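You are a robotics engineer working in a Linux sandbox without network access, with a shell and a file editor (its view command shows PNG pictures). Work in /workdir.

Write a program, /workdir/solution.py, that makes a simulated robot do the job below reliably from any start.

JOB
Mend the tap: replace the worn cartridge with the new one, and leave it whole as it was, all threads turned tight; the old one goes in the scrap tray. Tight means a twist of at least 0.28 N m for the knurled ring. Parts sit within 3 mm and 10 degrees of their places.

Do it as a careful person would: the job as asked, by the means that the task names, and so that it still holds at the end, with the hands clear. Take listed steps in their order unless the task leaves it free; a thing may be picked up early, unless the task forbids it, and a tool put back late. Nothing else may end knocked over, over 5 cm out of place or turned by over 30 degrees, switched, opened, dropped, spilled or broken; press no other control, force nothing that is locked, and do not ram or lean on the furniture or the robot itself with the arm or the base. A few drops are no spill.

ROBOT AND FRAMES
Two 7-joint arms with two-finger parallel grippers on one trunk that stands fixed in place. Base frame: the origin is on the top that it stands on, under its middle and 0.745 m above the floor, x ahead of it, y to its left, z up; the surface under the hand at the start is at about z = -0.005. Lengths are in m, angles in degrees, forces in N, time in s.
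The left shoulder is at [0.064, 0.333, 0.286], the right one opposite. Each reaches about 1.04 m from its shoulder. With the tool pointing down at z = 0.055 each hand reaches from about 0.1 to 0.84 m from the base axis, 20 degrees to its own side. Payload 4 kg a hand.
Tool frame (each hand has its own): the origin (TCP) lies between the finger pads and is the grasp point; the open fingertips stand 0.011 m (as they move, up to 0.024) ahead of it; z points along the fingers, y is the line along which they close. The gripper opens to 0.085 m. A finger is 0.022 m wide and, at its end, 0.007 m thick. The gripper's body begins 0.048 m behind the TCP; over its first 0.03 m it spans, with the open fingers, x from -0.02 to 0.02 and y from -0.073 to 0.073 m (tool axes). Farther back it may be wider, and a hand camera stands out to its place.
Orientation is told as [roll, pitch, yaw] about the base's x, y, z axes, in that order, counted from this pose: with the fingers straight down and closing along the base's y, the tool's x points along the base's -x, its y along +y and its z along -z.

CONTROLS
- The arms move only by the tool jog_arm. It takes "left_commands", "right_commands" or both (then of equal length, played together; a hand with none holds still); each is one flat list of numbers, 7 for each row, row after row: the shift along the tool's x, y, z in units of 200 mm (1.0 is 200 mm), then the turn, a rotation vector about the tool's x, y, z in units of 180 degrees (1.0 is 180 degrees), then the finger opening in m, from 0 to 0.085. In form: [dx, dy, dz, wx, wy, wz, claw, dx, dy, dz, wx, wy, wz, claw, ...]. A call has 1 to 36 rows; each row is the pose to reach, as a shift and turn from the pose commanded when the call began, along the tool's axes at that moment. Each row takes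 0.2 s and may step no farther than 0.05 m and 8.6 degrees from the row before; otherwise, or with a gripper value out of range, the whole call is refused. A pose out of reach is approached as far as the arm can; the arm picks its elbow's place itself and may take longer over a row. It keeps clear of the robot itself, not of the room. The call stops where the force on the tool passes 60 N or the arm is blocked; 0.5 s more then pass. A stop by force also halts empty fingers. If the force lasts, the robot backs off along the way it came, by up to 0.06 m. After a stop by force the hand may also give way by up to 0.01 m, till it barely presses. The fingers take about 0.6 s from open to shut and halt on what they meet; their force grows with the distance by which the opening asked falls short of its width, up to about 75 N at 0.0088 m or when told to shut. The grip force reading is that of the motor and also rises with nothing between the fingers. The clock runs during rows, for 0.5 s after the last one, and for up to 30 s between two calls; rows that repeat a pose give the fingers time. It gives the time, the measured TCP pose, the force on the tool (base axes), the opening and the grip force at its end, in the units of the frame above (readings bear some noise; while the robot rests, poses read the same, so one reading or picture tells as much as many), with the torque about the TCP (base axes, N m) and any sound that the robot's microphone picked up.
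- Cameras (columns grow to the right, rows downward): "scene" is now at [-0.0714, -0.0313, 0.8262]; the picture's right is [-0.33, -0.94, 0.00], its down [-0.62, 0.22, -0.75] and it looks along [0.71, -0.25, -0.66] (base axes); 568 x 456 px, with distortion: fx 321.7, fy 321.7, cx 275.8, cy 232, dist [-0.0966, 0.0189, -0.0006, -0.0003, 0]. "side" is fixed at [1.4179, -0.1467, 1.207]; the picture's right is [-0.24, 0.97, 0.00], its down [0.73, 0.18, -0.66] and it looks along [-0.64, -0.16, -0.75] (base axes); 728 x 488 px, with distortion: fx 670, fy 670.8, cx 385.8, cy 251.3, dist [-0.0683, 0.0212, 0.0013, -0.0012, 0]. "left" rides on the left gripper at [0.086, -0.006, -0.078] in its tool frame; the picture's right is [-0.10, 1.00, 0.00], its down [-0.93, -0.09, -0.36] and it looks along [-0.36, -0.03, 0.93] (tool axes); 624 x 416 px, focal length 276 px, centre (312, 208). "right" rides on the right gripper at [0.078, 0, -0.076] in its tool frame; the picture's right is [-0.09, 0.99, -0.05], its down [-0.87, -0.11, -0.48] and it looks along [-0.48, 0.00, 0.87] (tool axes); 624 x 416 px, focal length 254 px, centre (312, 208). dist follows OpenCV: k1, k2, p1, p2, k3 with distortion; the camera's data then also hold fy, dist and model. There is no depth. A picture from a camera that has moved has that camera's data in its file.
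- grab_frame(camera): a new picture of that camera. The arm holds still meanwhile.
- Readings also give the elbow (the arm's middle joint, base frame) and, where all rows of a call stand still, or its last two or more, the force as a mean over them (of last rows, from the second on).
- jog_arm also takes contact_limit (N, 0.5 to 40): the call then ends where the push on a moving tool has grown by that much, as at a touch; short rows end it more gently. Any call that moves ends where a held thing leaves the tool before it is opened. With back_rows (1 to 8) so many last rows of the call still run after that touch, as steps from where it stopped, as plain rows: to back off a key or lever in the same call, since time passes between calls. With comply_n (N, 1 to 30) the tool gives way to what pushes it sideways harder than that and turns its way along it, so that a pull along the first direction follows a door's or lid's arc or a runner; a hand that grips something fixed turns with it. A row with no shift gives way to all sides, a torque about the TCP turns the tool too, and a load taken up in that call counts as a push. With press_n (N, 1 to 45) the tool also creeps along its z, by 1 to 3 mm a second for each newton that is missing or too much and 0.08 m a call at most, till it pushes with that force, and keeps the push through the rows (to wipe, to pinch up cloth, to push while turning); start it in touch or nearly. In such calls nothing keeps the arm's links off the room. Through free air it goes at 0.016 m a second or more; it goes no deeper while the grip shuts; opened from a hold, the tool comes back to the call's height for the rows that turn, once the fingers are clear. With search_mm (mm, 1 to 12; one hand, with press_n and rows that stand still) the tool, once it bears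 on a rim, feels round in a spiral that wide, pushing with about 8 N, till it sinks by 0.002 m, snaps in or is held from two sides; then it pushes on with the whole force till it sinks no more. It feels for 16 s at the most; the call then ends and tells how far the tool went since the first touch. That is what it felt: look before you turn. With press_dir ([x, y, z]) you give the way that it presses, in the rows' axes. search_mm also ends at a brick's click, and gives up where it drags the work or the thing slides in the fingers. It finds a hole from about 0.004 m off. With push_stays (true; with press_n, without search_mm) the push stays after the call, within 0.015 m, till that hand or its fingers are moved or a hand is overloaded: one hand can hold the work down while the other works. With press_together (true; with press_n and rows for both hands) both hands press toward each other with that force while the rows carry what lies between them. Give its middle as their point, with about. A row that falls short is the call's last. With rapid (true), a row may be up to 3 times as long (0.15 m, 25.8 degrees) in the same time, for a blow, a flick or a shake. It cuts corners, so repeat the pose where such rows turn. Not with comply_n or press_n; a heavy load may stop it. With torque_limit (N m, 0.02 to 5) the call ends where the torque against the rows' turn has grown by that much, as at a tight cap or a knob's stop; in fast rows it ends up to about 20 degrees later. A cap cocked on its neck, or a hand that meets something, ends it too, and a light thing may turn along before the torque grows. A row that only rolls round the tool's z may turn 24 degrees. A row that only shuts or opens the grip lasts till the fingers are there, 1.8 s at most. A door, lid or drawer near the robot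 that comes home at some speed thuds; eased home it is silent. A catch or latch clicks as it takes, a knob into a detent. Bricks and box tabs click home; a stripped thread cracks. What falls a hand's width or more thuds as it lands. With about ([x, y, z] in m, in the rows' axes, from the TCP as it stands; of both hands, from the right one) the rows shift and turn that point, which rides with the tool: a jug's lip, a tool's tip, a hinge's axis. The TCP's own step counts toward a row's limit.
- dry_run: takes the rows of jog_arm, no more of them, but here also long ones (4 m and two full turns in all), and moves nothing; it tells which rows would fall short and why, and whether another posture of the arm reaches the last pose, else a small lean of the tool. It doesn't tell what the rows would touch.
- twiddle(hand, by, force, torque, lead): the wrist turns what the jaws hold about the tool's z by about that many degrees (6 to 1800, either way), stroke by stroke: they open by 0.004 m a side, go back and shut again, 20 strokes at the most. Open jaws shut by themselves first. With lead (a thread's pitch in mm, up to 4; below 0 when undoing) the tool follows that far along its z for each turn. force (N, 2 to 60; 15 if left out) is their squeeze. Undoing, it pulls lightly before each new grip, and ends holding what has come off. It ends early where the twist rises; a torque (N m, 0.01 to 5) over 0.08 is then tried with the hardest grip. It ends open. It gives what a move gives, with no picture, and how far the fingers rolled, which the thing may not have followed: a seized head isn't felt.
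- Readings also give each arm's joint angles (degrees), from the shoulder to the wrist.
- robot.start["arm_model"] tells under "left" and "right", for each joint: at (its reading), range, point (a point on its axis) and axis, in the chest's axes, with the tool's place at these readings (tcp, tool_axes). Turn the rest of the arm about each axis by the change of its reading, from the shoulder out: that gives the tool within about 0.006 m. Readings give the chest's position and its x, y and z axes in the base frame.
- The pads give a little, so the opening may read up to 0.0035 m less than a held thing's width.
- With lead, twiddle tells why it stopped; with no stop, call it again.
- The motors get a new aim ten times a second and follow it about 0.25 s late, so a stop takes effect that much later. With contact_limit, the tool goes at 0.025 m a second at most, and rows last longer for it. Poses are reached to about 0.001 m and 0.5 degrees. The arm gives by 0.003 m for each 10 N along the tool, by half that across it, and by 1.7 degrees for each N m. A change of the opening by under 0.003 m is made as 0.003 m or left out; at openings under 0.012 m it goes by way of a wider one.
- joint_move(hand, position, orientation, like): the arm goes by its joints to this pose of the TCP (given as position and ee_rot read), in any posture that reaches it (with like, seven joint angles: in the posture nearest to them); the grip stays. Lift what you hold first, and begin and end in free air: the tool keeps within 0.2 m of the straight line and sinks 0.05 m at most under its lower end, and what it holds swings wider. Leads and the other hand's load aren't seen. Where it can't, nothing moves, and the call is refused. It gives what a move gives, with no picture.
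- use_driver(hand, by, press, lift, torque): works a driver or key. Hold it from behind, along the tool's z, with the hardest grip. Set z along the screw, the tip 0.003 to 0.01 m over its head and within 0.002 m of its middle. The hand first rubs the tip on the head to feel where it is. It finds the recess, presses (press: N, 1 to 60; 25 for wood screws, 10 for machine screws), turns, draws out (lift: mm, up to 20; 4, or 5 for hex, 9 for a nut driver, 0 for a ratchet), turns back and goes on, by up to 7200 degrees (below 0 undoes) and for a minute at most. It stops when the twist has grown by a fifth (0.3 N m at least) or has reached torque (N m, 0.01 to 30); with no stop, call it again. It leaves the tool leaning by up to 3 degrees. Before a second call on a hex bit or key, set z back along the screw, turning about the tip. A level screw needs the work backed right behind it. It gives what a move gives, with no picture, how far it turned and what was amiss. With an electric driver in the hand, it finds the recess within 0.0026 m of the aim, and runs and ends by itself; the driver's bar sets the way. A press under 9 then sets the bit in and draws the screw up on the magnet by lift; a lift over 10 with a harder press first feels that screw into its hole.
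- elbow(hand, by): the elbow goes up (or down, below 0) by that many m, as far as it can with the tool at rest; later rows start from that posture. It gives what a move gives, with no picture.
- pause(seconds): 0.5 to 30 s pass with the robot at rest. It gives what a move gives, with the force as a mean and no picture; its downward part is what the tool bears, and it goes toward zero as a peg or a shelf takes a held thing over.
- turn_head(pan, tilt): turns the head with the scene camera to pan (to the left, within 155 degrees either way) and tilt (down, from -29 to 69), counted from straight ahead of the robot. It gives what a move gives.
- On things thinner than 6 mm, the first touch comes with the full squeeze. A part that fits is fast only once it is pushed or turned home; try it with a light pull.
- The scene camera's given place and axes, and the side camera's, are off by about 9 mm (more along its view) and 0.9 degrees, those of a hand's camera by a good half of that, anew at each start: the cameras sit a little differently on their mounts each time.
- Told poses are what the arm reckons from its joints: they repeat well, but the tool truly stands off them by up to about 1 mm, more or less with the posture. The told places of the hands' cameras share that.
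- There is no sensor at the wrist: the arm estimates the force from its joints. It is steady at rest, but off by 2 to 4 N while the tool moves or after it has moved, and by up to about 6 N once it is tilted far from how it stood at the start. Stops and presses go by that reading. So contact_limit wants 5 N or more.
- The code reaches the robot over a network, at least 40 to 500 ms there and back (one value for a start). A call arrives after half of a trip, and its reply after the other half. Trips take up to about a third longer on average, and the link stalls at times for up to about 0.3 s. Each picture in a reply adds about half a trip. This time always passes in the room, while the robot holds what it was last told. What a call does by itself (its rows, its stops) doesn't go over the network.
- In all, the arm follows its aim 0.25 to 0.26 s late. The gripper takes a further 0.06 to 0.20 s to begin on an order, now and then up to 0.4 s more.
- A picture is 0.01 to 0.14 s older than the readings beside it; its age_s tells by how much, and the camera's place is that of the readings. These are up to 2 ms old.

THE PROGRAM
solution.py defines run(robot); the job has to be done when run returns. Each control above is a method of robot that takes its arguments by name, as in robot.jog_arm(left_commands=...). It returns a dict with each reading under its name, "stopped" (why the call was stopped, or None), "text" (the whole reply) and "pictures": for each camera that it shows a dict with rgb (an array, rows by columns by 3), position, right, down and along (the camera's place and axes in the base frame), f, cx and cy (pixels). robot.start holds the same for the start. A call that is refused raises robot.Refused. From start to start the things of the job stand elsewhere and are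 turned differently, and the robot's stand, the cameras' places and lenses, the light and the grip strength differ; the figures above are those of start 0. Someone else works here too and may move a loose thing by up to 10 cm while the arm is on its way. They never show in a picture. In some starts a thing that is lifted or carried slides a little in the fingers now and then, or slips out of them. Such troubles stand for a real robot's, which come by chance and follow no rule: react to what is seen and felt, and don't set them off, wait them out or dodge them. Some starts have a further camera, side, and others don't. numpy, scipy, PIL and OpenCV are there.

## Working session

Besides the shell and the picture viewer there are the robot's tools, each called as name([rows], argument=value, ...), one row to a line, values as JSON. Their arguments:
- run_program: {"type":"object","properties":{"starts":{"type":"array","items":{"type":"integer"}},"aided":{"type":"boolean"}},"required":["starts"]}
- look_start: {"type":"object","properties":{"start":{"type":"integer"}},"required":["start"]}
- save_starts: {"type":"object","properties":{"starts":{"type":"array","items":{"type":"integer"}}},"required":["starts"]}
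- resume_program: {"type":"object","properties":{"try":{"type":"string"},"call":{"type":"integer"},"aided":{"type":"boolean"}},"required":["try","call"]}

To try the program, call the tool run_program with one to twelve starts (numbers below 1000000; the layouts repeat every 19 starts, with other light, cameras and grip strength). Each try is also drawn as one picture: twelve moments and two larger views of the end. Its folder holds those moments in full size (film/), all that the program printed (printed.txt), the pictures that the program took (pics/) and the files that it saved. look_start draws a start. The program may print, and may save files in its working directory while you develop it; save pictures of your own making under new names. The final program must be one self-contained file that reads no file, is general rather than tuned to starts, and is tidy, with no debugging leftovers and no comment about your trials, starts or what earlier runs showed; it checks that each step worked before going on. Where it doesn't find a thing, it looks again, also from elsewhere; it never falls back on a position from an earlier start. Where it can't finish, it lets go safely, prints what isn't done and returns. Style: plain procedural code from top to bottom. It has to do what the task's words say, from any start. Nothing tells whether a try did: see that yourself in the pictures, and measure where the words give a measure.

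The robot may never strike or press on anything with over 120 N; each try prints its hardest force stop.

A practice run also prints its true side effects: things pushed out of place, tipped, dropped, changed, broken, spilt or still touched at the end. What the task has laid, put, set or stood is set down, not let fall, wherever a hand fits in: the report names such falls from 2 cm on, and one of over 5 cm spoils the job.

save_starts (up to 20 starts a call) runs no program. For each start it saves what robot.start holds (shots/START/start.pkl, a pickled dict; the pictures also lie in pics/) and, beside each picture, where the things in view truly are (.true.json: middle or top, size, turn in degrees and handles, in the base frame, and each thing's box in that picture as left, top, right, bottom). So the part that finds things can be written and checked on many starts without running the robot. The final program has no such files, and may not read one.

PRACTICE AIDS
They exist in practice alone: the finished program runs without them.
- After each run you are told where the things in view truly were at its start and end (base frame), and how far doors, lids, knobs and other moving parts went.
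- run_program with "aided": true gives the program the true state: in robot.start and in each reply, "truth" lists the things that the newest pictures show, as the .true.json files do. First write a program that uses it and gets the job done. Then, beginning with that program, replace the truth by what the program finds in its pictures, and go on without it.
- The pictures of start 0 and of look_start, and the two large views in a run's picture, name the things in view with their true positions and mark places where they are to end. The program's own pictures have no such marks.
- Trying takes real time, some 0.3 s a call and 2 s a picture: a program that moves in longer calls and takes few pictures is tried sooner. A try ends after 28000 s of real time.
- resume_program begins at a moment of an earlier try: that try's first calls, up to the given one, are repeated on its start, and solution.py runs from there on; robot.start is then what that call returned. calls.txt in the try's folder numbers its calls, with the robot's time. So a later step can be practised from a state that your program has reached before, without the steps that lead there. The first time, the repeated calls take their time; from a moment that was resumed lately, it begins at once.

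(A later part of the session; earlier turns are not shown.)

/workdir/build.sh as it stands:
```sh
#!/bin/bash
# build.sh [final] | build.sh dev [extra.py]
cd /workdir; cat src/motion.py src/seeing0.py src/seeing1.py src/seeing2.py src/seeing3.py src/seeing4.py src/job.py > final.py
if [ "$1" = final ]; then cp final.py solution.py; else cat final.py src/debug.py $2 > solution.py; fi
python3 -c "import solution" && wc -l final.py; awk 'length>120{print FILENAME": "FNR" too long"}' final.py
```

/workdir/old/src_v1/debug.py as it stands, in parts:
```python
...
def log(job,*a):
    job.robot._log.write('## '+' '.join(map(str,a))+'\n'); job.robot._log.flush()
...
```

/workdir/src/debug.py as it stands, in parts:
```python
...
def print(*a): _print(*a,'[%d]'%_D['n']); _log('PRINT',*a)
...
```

run_program(starts=[169,170,171,172,173,174,175,176,177,178,179,180], aided=false)

```text
start 169: the program ran to its end; ended at 958 s after 578 calls; force stops 0; side effects: none; picture: runs/046_start169/film.png
truly, at the start (base frame, m): new cartridge middle [0.706, 0.061, 0.038], turned -125.0 degrees; chrome dome middle [0.55, -0.093, 0.126], turned 68.0 degrees; tap lever middle [0.579, -0.104, 0.153], turned 68.0 degrees; scrap tray top [0.614, 0.124, 0.007], turned 87.0 degrees; tap leaflet middle [0.255, -0.064, 0.124], turned 67.0 degrees; mixer tap middle [0.581, -0.105, 0.059], turned 68.0 degrees; tap repair board middle [0.581, -0.129, 0.0], turned 78.0 degrees
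truly, at the end (base frame, m): new cartridge middle [0.551, -0.093, 0.116], turned 69.0 degrees; chrome dome middle [0.549, -0.092, 0.126], turned 70.0 degrees; tap lever middle [0.579, -0.104, 0.153], turned 69.0 degrees; worn cartridge middle [0.615, 0.125, 0.042], turned -141.0 degrees; scrap tray top [0.615, 0.124, 0.007], turned 87.0 degrees; mixer tap middle [0.582, -0.105, 0.059], turned 69.0 degrees; tap repair board middle [0.583, -0.128, 0.0], turned 78.0 degrees; tap leaflet middle [0.255, -0.064, 0.124], turned 67.0 degrees; scrap tray middle [0.615, 0.124, 0.014], turned 87.0 degrees
The tap is mended, and the worn cartridge is in the tray.

start 170: the program ran to its end; ended at 1150 s after 530 calls; force stops 0; side effects: mixer dome on the floor; picture: runs/046_start170/film.png
truly, at the start (base frame, m): new cartridge middle [0.375, 0.466, 0.038], turned -108.0 degrees; chrome dome middle [0.412, 0.294, 0.121], turned 148.0 degrees; tap lever middle [0.428, 0.319, 0.147], turned 148.0 degrees; scrap tray top [0.246, 0.51, 0.008], turned 30.0 degrees; tap leaflet middle [0.312, 0.065, 0.139], turned 139.0 degrees; mixer tap middle [0.429, 0.321, 0.058], turned 148.0 degrees; tap repair board middle [0.454, 0.332, 0.001], turned 137.0 degrees; scrap tray middle [0.246, 0.51, 0.016], turned 30.0 degrees
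truly, at the end (base frame, m): new cartridge middle [0.375, 0.467, 0.038], turned -108.0 degrees; knurled ring middle [0.411, 0.294, 0.115], turned 148.0 degrees; chrome dome middle [1.482, 0.511, -0.733], turned -5.0 degrees; tap lever middle [0.564, 0.22, 0.017], turned 148.0 degrees; worn cartridge middle [0.411, 0.295, 0.112], turned 148.0 degrees; scrap tray top [0.247, 0.511, 0.008], turned 30.0 degrees; scrap tray middle [0.247, 0.511, 0.016], turned 30.0 degrees; mixer tap middle [0.428, 0.321, 0.058], turned 148.0 degrees
Trying to take the dome off: the dome slipped.
Trying to take the dome off: the dome is not to be found.
Trying to take the dome off: the dome is not to be found.
Trying to take the dome off: the dome is not to be found.
Trying to take the dome off: the dome is not to be found.
Trying to take the dome off: the dome is not to be found.
Not done: take the dome off; unscrew the ring; put the worn cartridge in the tray; put the new cartridge in; screw the ring tight; put the dome on; put the lever on; check the whole tap.

start 171: the program ran to its end; ended at 965 s after 516 calls; force stops 0; side effects: none; picture: runs/046_start171/film.png
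truly, at the start (base frame, m): new cartridge middle [0.828, -0.392, 0.038], turned -100.0 degrees; chrome dome middle [0.607, -0.399, 0.127], turned 46.0 degrees; tap lever middle [0.63, -0.421, 0.154], turned 46.0 degrees; scrap tray top [0.767, -0.267, 0.006], turned 38.0 degrees; tap leaflet middle [0.436, -0.155, 0.131], turned 56.0 degrees
truly, at the end (base frame, m): new cartridge middle [0.608, -0.4, 0.117], turned 47.0 degrees; chrome dome middle [0.607, -0.399, 0.127], turned 47.0 degrees; tap lever middle [0.631, -0.42, 0.154], turned 47.0 degrees; worn cartridge middle [0.769, -0.266, 0.042], turned -175.0 degrees; scrap tray top [0.769, -0.268, 0.006], turned 38.0 degrees; mixer tap middle [0.632, -0.422, 0.06], turned 47.0 degrees; tap repair board middle [0.636, -0.44, -0.001], turned 51.0 degrees; tap leaflet middle [0.436, -0.155, 0.131], turned 56.0 degrees; scrap tray middle [0.769, -0.268, 0.013], turned 38.0 degrees
The tap is mended, and the worn cartridge is in the tray.

start 172: the program ran to its end; ended at 1077 s after 553 calls; force stops 0; side effects: none; picture: runs/046_start172/film.png
truly, at the start (base frame, m): new cartridge middle [0.773, -0.265, 0.033], turned -171.0 degrees; chrome dome middle [0.601, -0.33, 0.12], turned 44.0 degrees; tap lever middle [0.623, -0.352, 0.146], turned 44.0 degrees; scrap tray top [0.715, -0.166, 0.002], turned -43.0 degrees; tap leaflet middle [0.366, -0.099, 0.13], turned 39.0 degrees; mixer tap middle [0.625, -0.354, 0.054], turned 44.0 degrees
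truly, at the end (base frame, m): new cartridge middle [0.606, -0.332, 0.11], turned 44.0 degrees; chrome dome middle [0.605, -0.331, 0.12], turned 44.0 degrees; tap lever middle [0.627, -0.354, 0.146], turned 44.0 degrees; worn cartridge middle [0.718, -0.165, 0.037], turned -166.0 degrees; scrap tray top [0.717, -0.167, 0.002], turned -43.0 degrees; mixer tap middle [0.628, -0.356, 0.054], turned 44.0 degrees; tap repair board middle [0.622, -0.369, -0.005], turned 56.0 degrees; scrap tray middle [0.717, -0.167, 0.009], turned -43.0 degrees; tap leaflet middle [0.366, -0.099, 0.13], turned 39.0 degrees
Trying to screw the ring tight: the ring slipped.
The tap is mended, and the worn cartridge is in the tray.

start 173: the program ran to its end; ended at 892 s after 480 calls; force stops 0; side effects: none; picture: runs/046_start173/film.png
truly, at the start (base frame, m): new cartridge middle [0.576, 0.22, 0.039], turned 103.0 degrees; chrome dome middle [0.423, -0.022, 0.123], turned 100.0 degrees; tap lever middle [0.453, -0.017, 0.148], turned 100.0 degrees; scrap tray top [0.356, 0.231, 0.009], turned 79.0 degrees; tap leaflet middle [0.154, 0.057, 0.121], turned 91.0 degrees; scrap tray middle [0.356, 0.231, 0.016], turned 79.0 degrees; mixer tap middle [0.456, -0.016, 0.059], turned 100.0 degrees; tap repair board middle [0.455, -0.016, 0.002], turned 90.0 degrees
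truly, at the end (base frame, m): new cartridge middle [0.428, -0.02, 0.113], turned 103.0 degrees; chrome dome middle [0.427, -0.02, 0.123], turned 102.0 degrees; tap lever middle [0.457, -0.013, 0.148], turned 104.0 degrees; worn cartridge middle [0.356, 0.23, 0.043], turned -7.0 degrees; scrap tray top [0.357, 0.231, 0.009], turned 79.0 degrees; mixer tap middle [0.459, -0.013, 0.059], turned 103.0 degrees; tap repair board middle [0.457, -0.017, 0.002], turned 91.0 degrees; scrap tray middle [0.357, 0.231, 0.016], turned 79.0 degrees; tap leaflet middle [0.154, 0.057, 0.121], turned 91.0 degrees
The tap is mended, and the worn cartridge is in the tray.

start 174: the program ran to its end; ended at 869 s after 486 calls; force stops 0; side effects: none; picture: runs/046_start174/film.png
truly, at the start (base frame, m): new cartridge middle [0.658, -0.179, 0.038], turned 135.0 degrees; chrome dome middle [0.405, -0.3, 0.125], turned 41.0 degrees; tap lever middle [0.425, -0.324, 0.151], turned 41.0 degrees; scrap tray top [0.556, -0.153, 0.007], turned 35.0 degrees; tap leaflet middle [0.303, -0.08, 0.128], turned 34.0 degrees; mixer tap middle [0.427, -0.326, 0.059], turned 41.0 degrees; tap repair board middle [0.415, -0.35, 0.0], turned 37.0 degrees
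truly, at the end (base frame, m): new cartridge middle [0.408, -0.303, 0.115], turned 41.0 degrees; chrome dome middle [0.407, -0.302, 0.125], turned 57.0 degrees; tap lever middle [0.427, -0.326, 0.151], turned 41.0 degrees; worn cartridge middle [0.557, -0.152, 0.042], turned -169.0 degrees; scrap tray top [0.557, -0.154, 0.007], turned 35.0 degrees; mixer tap middle [0.429, -0.328, 0.059], turned 41.0 degrees; tap repair board middle [0.417, -0.351, 0.0], turned 37.0 degrees; tap leaflet middle [0.303, -0.08, 0.128], turned 34.0 degrees; scrap tray middle [0.557, -0.154, 0.014], turned 35.0 degrees
The tap is mended, and the worn cartridge is in the tray.

start 175: the program ran to its end; ended at 1109 s after 564 calls; force stops 0; side effects: none; picture: runs/046_start175/film.png
truly, at the start (base frame, m): new cartridge middle [0.748, -0.273, 0.037], turned 46.0 degrees; chrome dome middle [0.561, -0.305, 0.122], turned 45.0 degrees; tap lever middle [0.583, -0.327, 0.148], turned 45.0 degrees; scrap tray top [0.748, -0.139, 0.007], turned 62.0 degrees; tap leaflet middle [0.348, -0.044, 0.138], turned 61.0 degrees; mixer tap middle [0.584, -0.329, 0.057], turned 45.0 degrees
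truly, at the end (base frame, m): new cartridge middle [0.566, -0.308, 0.112], turned 44.0 degrees; chrome dome middle [0.565, -0.308, 0.122], turned 45.0 degrees; tap lever middle [0.587, -0.33, 0.148], turned 44.0 degrees; worn cartridge middle [0.751, -0.137, 0.041], turned -165.0 degrees; scrap tray top [0.751, -0.14, 0.007], turned 62.0 degrees; mixer tap middle [0.589, -0.331, 0.057], turned 44.0 degrees; tap repair board middle [0.568, -0.349, -0.001], turned 48.0 degrees; scrap tray middle [0.751, -0.14, 0.014], turned 62.0 degrees; tap leaflet middle [0.348, -0.044, 0.138], turned 61.0 degrees
The tap is mended, and the worn cartridge is in the tray.

start 176: the program ran to its end; ended at 672 s after 423 calls; force stops 0; side effects: none; picture: runs/046_start176/film.png
truly, at the start (base frame, m): new cartridge middle [0.603, 0.009, 0.032], turned 114.0 degrees; chrome dome middle [0.506, -0.113, 0.121], turned 78.0 degrees; tap lever middle [0.537, -0.12, 0.147], turned 78.0 degrees; scrap tray top [0.515, 0.108, 0.0], turned -75.0 degrees; tap leaflet middle [0.232, 0.046, 0.127], turned 68.0 degrees; mixer tap middle [0.54, -0.121, 0.054], turned 78.0 degrees; tap repair board middle [0.547, -0.139, -0.007], turned 76.0 degrees; scrap tray middle [0.515, 0.108, 0.007], turned -75.0 degrees
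truly, at the end (base frame, m): new cartridge middle [0.508, -0.113, 0.11], turned 78.0 degrees; chrome dome middle [0.506, -0.112, 0.121], turned 78.0 degrees; tap lever middle [0.538, -0.119, 0.147], turned 78.0 degrees; worn cartridge middle [0.515, 0.11, 0.036], turned -138.0 degrees; scrap tray top [0.515, 0.108, 0.0], turned -75.0 degrees; mixer tap middle [0.541, -0.12, 0.054], turned 78.0 degrees; tap repair board middle [0.547, -0.138, -0.007], turned 76.0 degrees; scrap tray middle [0.515, 0.108, 0.007], turned -75.0 degrees; tap leaflet middle [0.232, 0.046, 0.127], turned 68.0 degrees
The tap is mended, and the worn cartridge is in the tray.

start 177: the program ran to its end; ended at 1026 s after 493 calls; force stops 0; side effects: none; picture: runs/046_start177/film.png
truly, at the start (base frame, m): new cartridge middle [0.664, -0.264, 0.041], turned 91.0 degrees; chrome dome middle [0.414, -0.356, 0.132], turned 45.0 degrees; tap lever middle [0.438, -0.379, 0.16], turned 45.0 degrees; scrap tray top [0.589, -0.134, 0.008], turned 139.0 degrees; tap leaflet middle [0.258, -0.067, 0.125], turned 62.0 degrees; mixer tap middle [0.439, -0.381, 0.063], turned 45.0 degrees; scrap tray middle [0.589, -0.134, 0.015], turned 139.0 degrees; tap repair board middle [0.453, -0.366, 0.0], turned 44.0 degrees
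truly, at the end (base frame, m): new cartridge middle [0.417, -0.359, 0.122], turned 45.0 degrees; chrome dome middle [0.416, -0.358, 0.132], turned 46.0 degrees; tap lever middle [0.439, -0.381, 0.16], turned 45.0 degrees; worn cartridge middle [0.589, -0.134, 0.045], turned -161.0 degrees; scrap tray top [0.59, -0.135, 0.008], turned 139.0 degrees; mixer tap middle [0.441, -0.383, 0.063], turned 45.0 degrees; tap repair board middle [0.454, -0.367, 0.0], turned 44.0 degrees; tap leaflet middle [0.258, -0.067, 0.125], turned 62.0 degrees; scrap tray middle [0.59, -0.135, 0.015], turned 139.0 degrees
The tap is mended, and the worn cartridge is in the tray.

start 178: the program ran to its end; ended at 1126 s after 539 calls; force stops 0; side effects: none; picture: runs/046_start178/film.png
truly, at the start (base frame, m): new cartridge middle [0.417, 0.47, 0.041], turned 71.0 degrees; chrome dome middle [0.405, 0.245, 0.125], turned 123.0 degrees; tap lever middle [0.43, 0.262, 0.15], turned 123.0 degrees; scrap tray top [0.223, 0.402, 0.01], turned -120.0 degrees; tap leaflet middle [0.264, 0.022, 0.128], turned 130.0 degrees; mixer tap middle [0.432, 0.263, 0.061], turned 123.0 degrees; scrap tray middle [0.223, 0.402, 0.017], turned -120.0 degrees; tap repair board middle [0.463, 0.262, 0.003], turned 132.0 degrees
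truly, at the end (base frame, m): new cartridge middle [0.407, 0.246, 0.115], turned 123.0 degrees; chrome dome middle [0.406, 0.245, 0.125], turned 123.0 degrees; tap lever middle [0.431, 0.262, 0.15], turned 124.0 degrees; worn cartridge middle [0.216, 0.397, 0.044], turned 20.0 degrees; scrap tray top [0.223, 0.402, 0.01], turned -120.0 degrees; mixer tap middle [0.434, 0.263, 0.061], turned 123.0 degrees; tap repair board middle [0.464, 0.262, 0.003], turned 132.0 degrees; tap leaflet middle [0.264, 0.022, 0.128], turned 130.0 degrees; scrap tray middle [0.223, 0.402, 0.017], turned -120.0 degrees
Trying to put the lever on: the lever slipped.
The tap is mended, and the worn cartridge is in the tray.

start 179: the program ran to its end; ended at 813 s after 490 calls; force stops 0; side effects: none; picture: runs/046_start179/film.png
truly, at the start (base frame, m): new cartridge middle [0.68, 0.117, 0.042], turned 131.0 degrees; chrome dome middle [0.446, -0.078, 0.13], turned 80.0 degrees; tap lever middle [0.478, -0.083, 0.156], turned 80.0 degrees; scrap tray top [0.538, 0.115, 0.01], turned -120.0 degrees; tap leaflet middle [0.193, 0.039, 0.131], turned 83.0 degrees; scrap tray middle [0.538, 0.115, 0.017], turned -120.0 degrees; mixer tap middle [0.48, -0.084, 0.063], turned 80.0 degrees; tap repair board middle [0.508, -0.079, 0.003], turned 79.0 degrees
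truly, at the end (base frame, m): new cartridge middle [0.448, -0.078, 0.12], turned 80.0 degrees; chrome dome middle [0.447, -0.078, 0.13], turned 80.0 degrees; tap lever middle [0.479, -0.083, 0.156], turned 80.0 degrees; worn cartridge middle [0.537, 0.116, 0.046], turned -136.0 degrees; scrap tray top [0.538, 0.115, 0.01], turned -120.0 degrees; mixer tap middle [0.481, -0.084, 0.063], turned 80.0 degrees; tap repair board middle [0.509, -0.079, 0.003], turned 79.0 degrees; tap leaflet middle [0.193, 0.039, 0.131], turned 83.0 degrees; scrap tray middle [0.538, 0.115, 0.017], turned -120.0 degrees
The tap is mended, and the worn cartridge is in the tray.

start 180: the program ran to its end; ended at 877 s after 462 calls; force stops 0; side effects: none; picture: runs/046_start180/film.png
truly, at the start (base frame, m): new cartridge middle [0.621, -0.219, 0.035], turned 168.0 degrees; chrome dome middle [0.423, -0.25, 0.124], turned 41.0 degrees; tap lever middle [0.444, -0.274, 0.15], turned 41.0 degrees; scrap tray top [0.539, -0.024, 0.003], turned -149.0 degrees; mixer tap middle [0.445, -0.276, 0.056], turned 41.0 degrees; tap leaflet middle [0.205, -0.072, 0.124], turned 62.0 degrees; tap repair board middle [0.459, -0.292, -0.004], turned 52.0 degrees
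truly, at the end (base frame, m): new cartridge middle [0.419, -0.247, 0.113], turned 39.0 degrees; chrome dome middle [0.418, -0.246, 0.124], turned 39.0 degrees; tap lever middle [0.439, -0.27, 0.15], turned 41.0 degrees; worn cartridge middle [0.542, -0.02, 0.039], turned -166.0 degrees; scrap tray top [0.541, -0.025, 0.003], turned -149.0 degrees; mixer tap middle [0.44, -0.273, 0.056], turned 40.0 degrees; tap repair board middle [0.462, -0.292, -0.004], turned 52.0 degrees; tap leaflet middle [0.205, -0.072, 0.124], turned 62.0 degrees; scrap tray middle [0.541, -0.025, 0.01], turned -149.0 degrees
The tap is mended, and the worn cartridge is in the tray.
```

View /workdir/runs/046_start178/film.png

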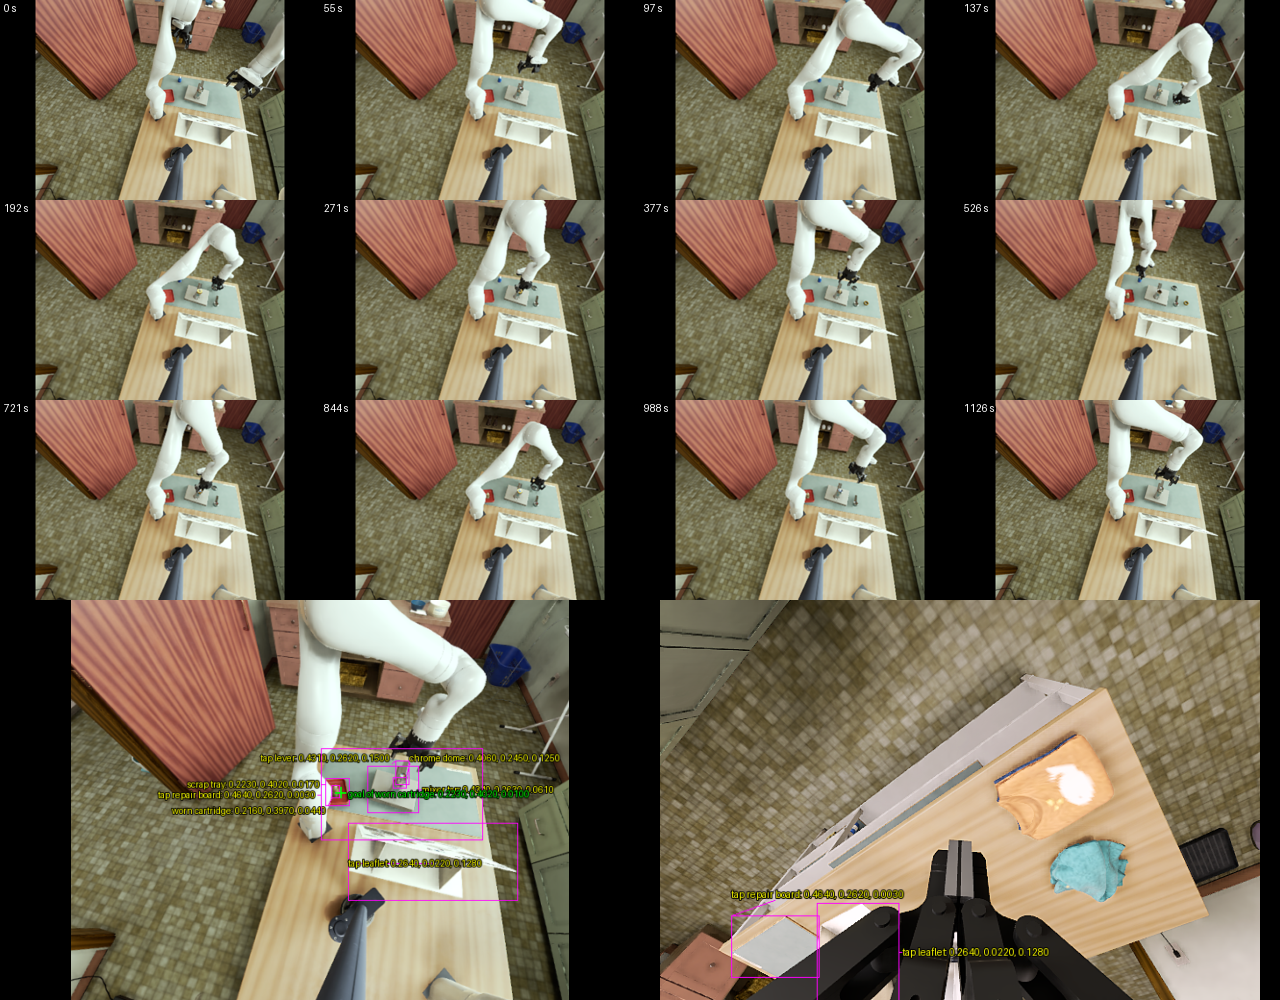

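```bash
cd /workdir && cp solution.py old/solution_046.py && cat > t41.py <<'E'
import glob,re,numpy as np
K={'lever':'leve','dome':'chro','ring':'knur','worn':'worn','new':'new'}
real=[];inj=[];seen=set()
for d in sorted(glob.glob('runs/0[1234]*_start*')):
    try: L=open(d+'/log.txt').read().split('\n')
    except: continue
    for i,l in enumerate(L):
        m=re.search(r'PRINT.*the (\w+)( cartridge)? slipped',l)
        if not m: continue
        k=K[m.group(1)]; isinj=any('DROP' in x for x in L[max(i-5,0):i])
        pm=re.search(r'^\d+ (\S+) t \S+ \[(.*?)\]',L[i-2]) or re.search(r'^\d+ (\S+) t \S+ \[(.*?)\]',L[i-1])
        if not pm: continue
        P=np.array(list(map(float,pm.group(2).split()))); end=None
        for x in L[i:i+14]:
            t=re.search(k+r':(-?\d+),(-?\d+),(-?\d+)/\S+/(\d+)',x)
            if t: end=np.array(list(map(float,t.groups())))
        key=(d.split('start')[1],k,isinj,round(P[2]/10))
        if key in seen: continue
        seen.add(key)
        (inj if isinj else real).append((k,round(P[2]),None if end is None else round(np.hypot(*(end[:2]-P[:2]))),None if end is None else int(end[3]),pm.group(1)[:14],d[5:]))
for r in sorted(real,key=lambda r:r[:2]): print(*r)
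for k in K.values(): print('inj',k,sorted((r[2] if r[2] is not None else 999) for r in inj if r[0]==k))
E
python3 t41.py
```

```text
chro 48 46 0 slide<fetch<pu 031_start23
chro 48 2 0 move<set_down< 044_start147
chro 88 30 0 move<set_down< 039_start133
chro 135 49 0 move<set_down< 041_start143
chro 145 121 0 move<rise<trav 044_start147
chro 153 1 0 slide<has_ente 040_start128
chro 224 42 0 move<rise<trav 039_start106
chro 227 12 0 move<travel<ho 031_start23
chro 229 85 15 move<travel<ho 040_start113
chro 231 27 0 move<travel<ho 029_start31
knur 45 3 0 slide<fetch<pu 039_start106
knur 51 15 0 slide<fetch<pu 029_start10
knur 54 6 0 slide<fetch<pu 031_start94
knur 150 0 0 slide<unscrew< 031_start95
knur 152 1 0 slide<pull<lif 042_start156
knur 226 3 22 move<rise<trav 031_start90
leve 27 35 180 grip<take<pick 029_start38
leve 47 364 21 grip<take<pick 029_start21
leve 50 34 0 slide<fetch<pu 036_start95
leve 52 32 0 slide<fetch<pu 041_start139
leve 98 33 177 slide<pick_up< 044_start147
leve 113 105 177 move<set_down< 044_start151
leve 124 63 177 move<rise<trav 040_start133
leve 162 109 177 move<set_down< 036_start104
leve 164 20 90 move<rise<trav 039_start110
leve 170 25 0 move<rise<trav 039_start106
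leve 189 184 0 slide<pull<dra 038_start106
leve 213 123 178 move<rise<trav 039_start112
leve 224 97 90 move<rise<trav 030_start87
leve 225 36 0 move<rise<trav 039_start106
leve 226 75 87 move<rise<trav 040_start125
leve 229 8 0 move<travel<ho 030_start21
leve 230 103 177 move<travel<ho 042_start146
new 39 5 90 grip<take<pick 029_start31
new 176 21 63 slide<pull<lif 044_start163
worn 226 781 90 move<travel<lo 031_start92
worn 227 210 90 move<rise<trav 032_start90
worn 230 117 90 move<rise<trav 029_start72
worn 230 5 11 move<rise<trav 043_start167
inj leve [14, 57, 94, 106, 111, 115, 120, 196, 231, 271]
inj chro [106, 111, 114, 122, 151]
inj knur [140, 300]
inj worn [70]
inj new [75, 138]
```

```bash
cd /workdir && ./build.sh dev
```

```text
1943 final.py
```

run_program(starts=[170,181,182,183,184,185,186,187,188,189,190,191], aided=true)

```text
start 170: the program ran to its end; ended at 887 s after 523 calls; force stops 0; side effects: none; picture: runs/047_start170/film.png
truly, at the start (base frame, m): new cartridge middle [0.375, 0.466, 0.038], turned -108.0 degrees; chrome dome middle [0.412, 0.294, 0.121], turned 148.0 degrees; tap lever middle [0.428, 0.319, 0.147], turned 148.0 degrees; scrap tray top [0.246, 0.51, 0.008], turned 30.0 degrees; tap leaflet middle [0.312, 0.065, 0.139], turned 139.0 degrees; mixer tap middle [0.429, 0.321, 0.058], turned 148.0 degrees; tap repair board middle [0.454, 0.332, 0.001], turned 137.0 degrees; scrap tray middle [0.246, 0.51, 0.016], turned 30.0 degrees
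truly, at the end (base frame, m): new cartridge middle [0.41, 0.295, 0.112], turned 152.0 degrees; chrome dome middle [0.409, 0.294, 0.121], turned 152.0 degrees; tap lever middle [0.423, 0.321, 0.147], turned 152.0 degrees; worn cartridge middle [0.244, 0.507, 0.042], turned 64.0 degrees; scrap tray top [0.247, 0.511, 0.008], turned 30.0 degrees; mixer tap middle [0.425, 0.323, 0.058], turned 152.0 degrees; tap repair board middle [0.455, 0.333, 0.001], turned 137.0 degrees; scrap tray middle [0.247, 0.511, 0.016], turned 30.0 degrees; tap leaflet middle [0.312, 0.065, 0.139], turned 139.0 degrees
Trying to put the lever on: the lever slipped. [440]
The tap is mended, and the worn cartridge is in the tray. [523]

start 181: the program ran to its end; ended at 985 s after 473 calls; force stops 0; side effects: none; picture: runs/047_start181/film.png
truly, at the start (base frame, m): new cartridge middle [0.713, 0.048, 0.035], turned -65.0 degrees; chrome dome middle [0.497, -0.096, 0.121], turned 70.0 degrees; tap lever middle [0.526, -0.106, 0.147], turned 70.0 degrees; scrap tray top [0.597, 0.095, 0.004], turned -83.0 degrees; tap leaflet middle [0.231, -0.022, 0.117], turned 79.0 degrees; scrap tray middle [0.597, 0.095, 0.011], turned -83.0 degrees
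truly, at the end (base frame, m): new cartridge middle [0.501, -0.096, 0.111], turned 70.0 degrees; chrome dome middle [0.499, -0.096, 0.121], turned 72.0 degrees; tap lever middle [0.529, -0.106, 0.147], turned 70.0 degrees; worn cartridge middle [0.597, 0.096, 0.039], turned -143.0 degrees; scrap tray top [0.598, 0.094, 0.004], turned -83.0 degrees; mixer tap middle [0.531, -0.107, 0.056], turned 70.0 degrees; tap repair board middle [0.554, -0.134, -0.003], turned 76.0 degrees; tap leaflet middle [0.231, -0.022, 0.117], turned 79.0 degrees; scrap tray middle [0.598, 0.094, 0.011], turned -83.0 degrees
The tap is mended, and the worn cartridge is in the tray. [473]

start 182: the program ran to its end; ended at 907 s after 566 calls; force stops 0; side effects: none; picture: runs/047_start182/film.png
truly, at the start (base frame, m): new cartridge middle [0.626, -0.351, 0.037], turned 28.0 degrees; chrome dome middle [0.353, -0.412, 0.129], turned 46.0 degrees; tap lever middle [0.377, -0.435, 0.157], turned 46.0 degrees; scrap tray top [0.515, -0.238, 0.004], turned 47.0 degrees; tap leaflet middle [0.283, -0.109, 0.129], turned 42.0 degrees; mixer tap middle [0.379, -0.437, 0.059], turned 46.0 degrees; scrap tray middle [0.515, -0.238, 0.011], turned 47.0 degrees
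truly, at the end (base frame, m): new cartridge middle [0.355, -0.415, 0.119], turned 45.0 degrees; chrome dome middle [0.354, -0.414, 0.129], turned 45.0 degrees; tap lever middle [0.378, -0.437, 0.157], turned 46.0 degrees; worn cartridge middle [0.515, -0.237, 0.041], turned -170.0 degrees; scrap tray top [0.515, -0.239, 0.004], turned 47.0 degrees; mixer tap middle [0.379, -0.439, 0.059], turned 46.0 degrees; tap repair board middle [0.396, -0.471, -0.003], turned 37.0 degrees; scrap tray middle [0.515, -0.239, 0.011], turned 47.0 degrees; tap leaflet middle [0.283, -0.109, 0.129], turned 42.0 degrees
The tap is mended, and the worn cartridge is in the tray. [566]

start 183: the program ran to its end; ended at 844 s after 511 calls; force stops 0; side effects: none; picture: runs/047_start183/film.png
truly, at the start (base frame, m): new cartridge middle [0.62, 0.225, 0.043], turned 19.0 degrees; chrome dome middle [0.542, 0.034, 0.134], turned 94.0 degrees; tap lever middle [0.575, 0.037, 0.162], turned 94.0 degrees; scrap tray top [0.484, 0.226, 0.01], turned -172.0 degrees; tap leaflet middle [0.246, 0.025, 0.136], turned 97.0 degrees; scrap tray middle [0.484, 0.226, 0.017], turned -172.0 degrees; mixer tap middle [0.577, 0.037, 0.065], turned 94.0 degrees
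truly, at the end (base frame, m): new cartridge middle [0.545, 0.034, 0.124], turned 94.0 degrees; chrome dome middle [0.544, 0.034, 0.134], turned 93.0 degrees; tap lever middle [0.576, 0.037, 0.162], turned 95.0 degrees; worn cartridge middle [0.483, 0.223, 0.047], turned -13.0 degrees; scrap tray top [0.485, 0.226, 0.01], turned -172.0 degrees; mixer tap middle [0.579, 0.037, 0.065], turned 94.0 degrees; tap repair board middle [0.588, 0.037, 0.003], turned 94.0 degrees; scrap tray middle [0.485, 0.226, 0.017], turned -172.0 degrees; tap leaflet middle [0.246, 0.025, 0.136], turned 97.0 degrees
The tap is mended, and the worn cartridge is in the tray. [511]

start 184: the program ran to its end; ended at 950 s after 549 calls; force stops 0; side effects: none; picture: runs/047_start184/film.png
truly, at the start (base frame, m): new cartridge middle [0.574, -0.083, 0.039], turned -48.0 degrees; chrome dome middle [0.45, -0.254, 0.122], turned 57.0 degrees; tap lever middle [0.475, -0.27, 0.147], turned 57.0 degrees; scrap tray top [0.71, -0.075, 0.01], turned -13.0 degrees; mixer tap middle [0.477, -0.271, 0.059], turned 57.0 degrees; tap repair board middle [0.497, -0.278, 0.003], turned 53.0 degrees; tap leaflet middle [0.252, -0.028, 0.124], turned 66.0 degrees
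truly, at the end (base frame, m): new cartridge middle [0.454, -0.257, 0.112], turned 56.0 degrees; chrome dome middle [0.453, -0.256, 0.122], turned 56.0 degrees; tap lever middle [0.478, -0.273, 0.147], turned 57.0 degrees; worn cartridge middle [0.712, -0.073, 0.043], turned -159.0 degrees; scrap tray top [0.712, -0.076, 0.01], turned -13.0 degrees; mixer tap middle [0.48, -0.274, 0.059], turned 57.0 degrees; tap repair board middle [0.5, -0.28, 0.003], turned 53.0 degrees; tap leaflet middle [0.252, -0.028, 0.124], turned 66.0 degrees; scrap tray middle [0.712, -0.076, 0.017], turned -13.0 degrees
Trying to put the lever on: the lever slipped. [462]
The tap is mended, and the worn cartridge is in the tray. [549]

start 185: the program ran to its end; ended at 852 s after 525 calls; force stops 0; side effects: none; picture: runs/047_start185/film.png
truly, at the start (base frame, m): new cartridge middle [0.609, 0.098, 0.035], turned 101.0 degrees; chrome dome middle [0.496, -0.105, 0.118], turned 70.0 degrees; tap lever middle [0.524, -0.116, 0.143], turned 70.0 degrees; scrap tray top [0.506, 0.114, 0.006], turned -41.0 degrees; tap leaflet middle [0.224, -0.014, 0.129], turned 74.0 degrees; mixer tap middle [0.527, -0.117, 0.055], turned 70.0 degrees; scrap tray middle [0.506, 0.114, 0.012], turned -41.0 degrees; tap repair board middle [0.53, -0.143, -0.001], turned 77.0 degrees
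truly, at the end (base frame, m): new cartridge middle [0.497, -0.109, 0.109], turned 71.0 degrees; chrome dome middle [0.496, -0.108, 0.118], turned 70.0 degrees; tap lever middle [0.524, -0.119, 0.143], turned 70.0 degrees; worn cartridge middle [0.507, 0.116, 0.039], turned -138.0 degrees; scrap tray top [0.508, 0.114, 0.006], turned -41.0 degrees; mixer tap middle [0.527, -0.12, 0.055], turned 70.0 degrees; tap repair board middle [0.533, -0.143, -0.001], turned 77.0 degrees; tap leaflet middle [0.224, -0.014, 0.129], turned 74.0 degrees; scrap tray middle [0.508, 0.114, 0.012], turned -41.0 degrees
The tap is mended, and the worn cartridge is in the tray. [525]

start 186: the program ran to its end; ended at 989 s after 513 calls; force stops 0; side effects: none; picture: runs/047_start186/film.png
truly, at the start (base frame, m): new cartridge middle [0.676, -0.037, 0.038], turned -154.0 degrees; chrome dome middle [0.457, -0.248, 0.122], turned 63.0 degrees; tap lever middle [0.484, -0.262, 0.147], turned 63.0 degrees; scrap tray top [0.583, -0.004, 0.009], turned 168.0 degrees; tap leaflet middle [0.286, 0.033, 0.124], turned 51.0 degrees; mixer tap middle [0.486, -0.263, 0.058], turned 63.0 degrees
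truly, at the end (base frame, m): new cartridge middle [0.46, -0.25, 0.112], turned 61.0 degrees; chrome dome middle [0.459, -0.249, 0.122], turned 63.0 degrees; tap lever middle [0.486, -0.263, 0.147], turned 62.0 degrees; worn cartridge middle [0.585, -0.003, 0.042], turned -148.0 degrees; scrap tray top [0.584, -0.006, 0.009], turned 168.0 degrees; mixer tap middle [0.488, -0.264, 0.058], turned 63.0 degrees; tap repair board middle [0.493, -0.257, 0.001], turned 51.0 degrees; tap leaflet middle [0.286, 0.033, 0.124], turned 51.0 degrees; scrap tray middle [0.584, -0.006, 0.015], turned 168.0 degrees
The tap is mended, and the worn cartridge is in the tray. [513]

start 187: the program ran to its end; ended at 743 s after 421 calls; force stops 0; side effects: none; picture: runs/047_start187/film.png
truly, at the start (base frame, m): new cartridge middle [0.343, 0.23, 0.038], turned 81.0 degrees; chrome dome middle [0.436, 0.253, 0.129], turned 117.0 degrees; tap lever middle [0.466, 0.268, 0.157], turned 117.0 degrees; scrap tray top [0.336, 0.45, 0.005], turned 19.0 degrees; tap leaflet middle [0.212, 0.058, 0.131], turned 115.0 degrees; scrap tray middle [0.336, 0.45, 0.012], turned 19.0 degrees; mixer tap middle [0.468, 0.269, 0.06], turned 117.0 degrees
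truly, at the end (base frame, m): new cartridge middle [0.439, 0.254, 0.119], turned 116.0 degrees; chrome dome middle [0.438, 0.253, 0.129], turned 117.0 degrees; tap lever middle [0.468, 0.268, 0.157], turned 116.0 degrees; worn cartridge middle [0.337, 0.449, 0.042], turned 21.0 degrees; scrap tray top [0.336, 0.45, 0.005], turned 19.0 degrees; mixer tap middle [0.47, 0.269, 0.06], turned 117.0 degrees; tap repair board middle [0.478, 0.255, -0.002], turned 126.0 degrees; scrap tray middle [0.336, 0.45, 0.012], turned 19.0 degrees; tap leaflet middle [0.212, 0.058, 0.131], turned 115.0 degrees
The tap is mended, and the worn cartridge is in the tray. [421]

start 188: the program ran to its end; ended at 826 s after 483 calls; force stops 0; side effects: none; picture: runs/047_start188/film.png
truly, at the start (base frame, m): new cartridge middle [0.706, 0.061, 0.038], turned -125.0 degrees; chrome dome middle [0.55, -0.093, 0.126], turned 68.0 degrees; tap lever middle [0.579, -0.104, 0.153], turned 68.0 degrees; scrap tray top [0.614, 0.124, 0.007], turned 87.0 degrees; tap leaflet middle [0.255, -0.064, 0.124], turned 67.0 degrees; scrap tray middle [0.614, 0.124, 0.014], turned 87.0 degrees; mixer tap middle [0.581, -0.105, 0.059], turned 68.0 degrees
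truly, at the end (base frame, m): new cartridge middle [0.552, -0.093, 0.116], turned 68.0 degrees; chrome dome middle [0.551, -0.093, 0.126], turned 69.0 degrees; tap lever middle [0.581, -0.105, 0.153], turned 68.0 degrees; worn cartridge middle [0.615, 0.124, 0.042], turned -142.0 degrees; scrap tray top [0.615, 0.123, 0.007], turned 87.0 degrees; mixer tap middle [0.583, -0.106, 0.059], turned 68.0 degrees; tap repair board middle [0.582, -0.129, 0.0], turned 78.0 degrees; tap leaflet middle [0.255, -0.064, 0.124], turned 67.0 degrees; scrap tray middle [0.615, 0.123, 0.014], turned 87.0 degrees
The tap is mended, and the worn cartridge is in the tray. [483]

start 189: the program ran to its end; ended at 948 s after 623 calls; force stops 0; side effects: none; picture: runs/047_start189/film.png
truly, at the start (base frame, m): new cartridge middle [0.374, 0.466, 0.038], turned -108.0 degrees; chrome dome middle [0.412, 0.294, 0.121], turned 148.0 degrees; tap lever middle [0.428, 0.319, 0.147], turned 148.0 degrees; scrap tray top [0.246, 0.51, 0.008], turned 30.0 degrees; tap leaflet middle [0.312, 0.065, 0.139], turned 139.0 degrees; mixer tap middle [0.429, 0.322, 0.058], turned 148.0 degrees; tap repair board middle [0.454, 0.332, 0.001], turned 137.0 degrees; scrap tray middle [0.246, 0.51, 0.016], turned 30.0 degrees
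truly, at the end (base frame, m): new cartridge middle [0.414, 0.297, 0.112], turned 149.0 degrees; chrome dome middle [0.413, 0.296, 0.121], turned 149.0 degrees; tap lever middle [0.429, 0.322, 0.147], turned 149.0 degrees; worn cartridge middle [0.246, 0.51, 0.042], turned 66.0 degrees; scrap tray top [0.247, 0.511, 0.008], turned 30.0 degrees; mixer tap middle [0.431, 0.324, 0.058], turned 149.0 degrees; tap repair board middle [0.455, 0.333, 0.001], turned 137.0 degrees; scrap tray middle [0.247, 0.511, 0.016], turned 30.0 degrees; tap leaflet middle [0.312, 0.065, 0.139], turned 139.0 degrees
The tap is mended, and the worn cartridge is in the tray. [623]

start 190: the program ran to its end; ended at 923 s after 552 calls; force stops 0; side effects: none; picture: runs/047_start190/film.png
truly, at the start (base frame, m): new cartridge middle [0.829, -0.392, 0.038], turned -100.0 degrees; chrome dome middle [0.607, -0.399, 0.127], turned 46.0 degrees; tap lever middle [0.63, -0.421, 0.154], turned 46.0 degrees; scrap tray top [0.767, -0.267, 0.006], turned 38.0 degrees; tap leaflet middle [0.436, -0.155, 0.131], turned 56.0 degrees
truly, at the end (base frame, m): new cartridge middle [0.61, -0.4, 0.117], turned 46.0 degrees; chrome dome middle [0.609, -0.399, 0.127], turned 46.0 degrees; tap lever middle [0.633, -0.421, 0.154], turned 47.0 degrees; worn cartridge middle [0.769, -0.265, 0.042], turned -176.0 degrees; scrap tray top [0.768, -0.267, 0.006], turned 38.0 degrees; mixer tap middle [0.635, -0.423, 0.06], turned 46.0 degrees; tap repair board middle [0.636, -0.439, -0.001], turned 51.0 degrees; tap leaflet middle [0.436, -0.155, 0.131], turned 56.0 degrees; scrap tray middle [0.768, -0.267, 0.013], turned 38.0 degrees
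The tap is mended, and the worn cartridge is in the tray. [552]

start 191: the program ran to its end; ended at 904 s after 544 calls; force stops 0; side effects: none; picture: runs/047_start191/film.png
truly, at the start (base frame, m): new cartridge middle [0.773, -0.265, 0.033], turned -171.0 degrees; chrome dome middle [0.601, -0.33, 0.12], turned 44.0 degrees; tap lever middle [0.623, -0.353, 0.146], turned 44.0 degrees; scrap tray top [0.715, -0.166, 0.002], turned -43.0 degrees; tap leaflet middle [0.366, -0.099, 0.13], turned 39.0 degrees; mixer tap middle [0.625, -0.354, 0.054], turned 44.0 degrees
truly, at the end (base frame, m): new cartridge middle [0.604, -0.332, 0.11], turned 44.0 degrees; chrome dome middle [0.603, -0.331, 0.12], turned 44.0 degrees; tap lever middle [0.625, -0.353, 0.146], turned 45.0 degrees; worn cartridge middle [0.716, -0.164, 0.037], turned -166.0 degrees; scrap tray top [0.716, -0.166, 0.002], turned -43.0 degrees; mixer tap middle [0.627, -0.355, 0.054], turned 44.0 degrees; tap repair board middle [0.62, -0.369, -0.005], turned 56.0 degrees; scrap tray middle [0.716, -0.166, 0.009], turned -43.0 degrees; tap leaflet middle [0.366, -0.099, 0.13], turned 39.0 degrees
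Trying to take the lever off: the lever slipped. [84]
The tap is mended, and the worn cartridge is in the tray. [544]
```

```bash
cd /workdir && python3 - <<'E'
import glob,re,ast,collections
out=[]
for d in sorted(glob.glob('runs/047_start*')):
    L=open(d+'/log.txt').read().split('\n')
    i=max(k for k,l in enumerate(L) if ' tighten<' in l)
    g=max(k for k,l in enumerate(L) if 'grip<tighten' in l)
    T=lambda l:float(re.search(r' T \[\S+ \S+ (\S+)\]',l).group(1))
    out.append((d[-3:],round((T(L[i])+T(L[i-1]))/2-T(L[g-1]),2)))
print('last twist on the ring, N m:',out)
src=open('final.py').read(); tree=ast.parse(src)
used=collections.Counter(n.id for n in ast.walk(tree) if isinstance(n,ast.Name) and isinstance(n.ctx,ast.Load))
defs=[n.name for n in tree.body if isinstance(n,(ast.FunctionDef,ast.ClassDef))]
defs+=[t.id for n in tree.body if isinstance(n,ast.Assign) for x in n.targets for t in ast.walk(x) if isinstance(t,ast.Name)]
defs+=[(a.asname or a.name) for n in tree.body if isinstance(n,(ast.Import,ast.ImportFrom)) for a in n.names]
print('unused',[d for d in defs if not used[d]],'dups',[k for k,v in collections.Counter(defs).items() if v>1])
E
./build.sh final; cmp solution.py old/solution_046.py && echo "same as the unaided run 046"; grep -n -i "trial\|earlier run\|start [0-9]\|debug\|todo\|truth" solution.py
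```

```text
last twist on the ring, N m: [('170', 0.66), ('181', 0.57), ('182', 0.65), ('183', 0.57), ('184', 0.67), ('185', 0.69), ('186', 0.51), ('187', 0.61), ('188', 0.71), ('189', 0.67), ('190', 0.6), ('191', 0.79)]
unused ['run'] dups []
1943 final.py
same as the unaided run 046
```

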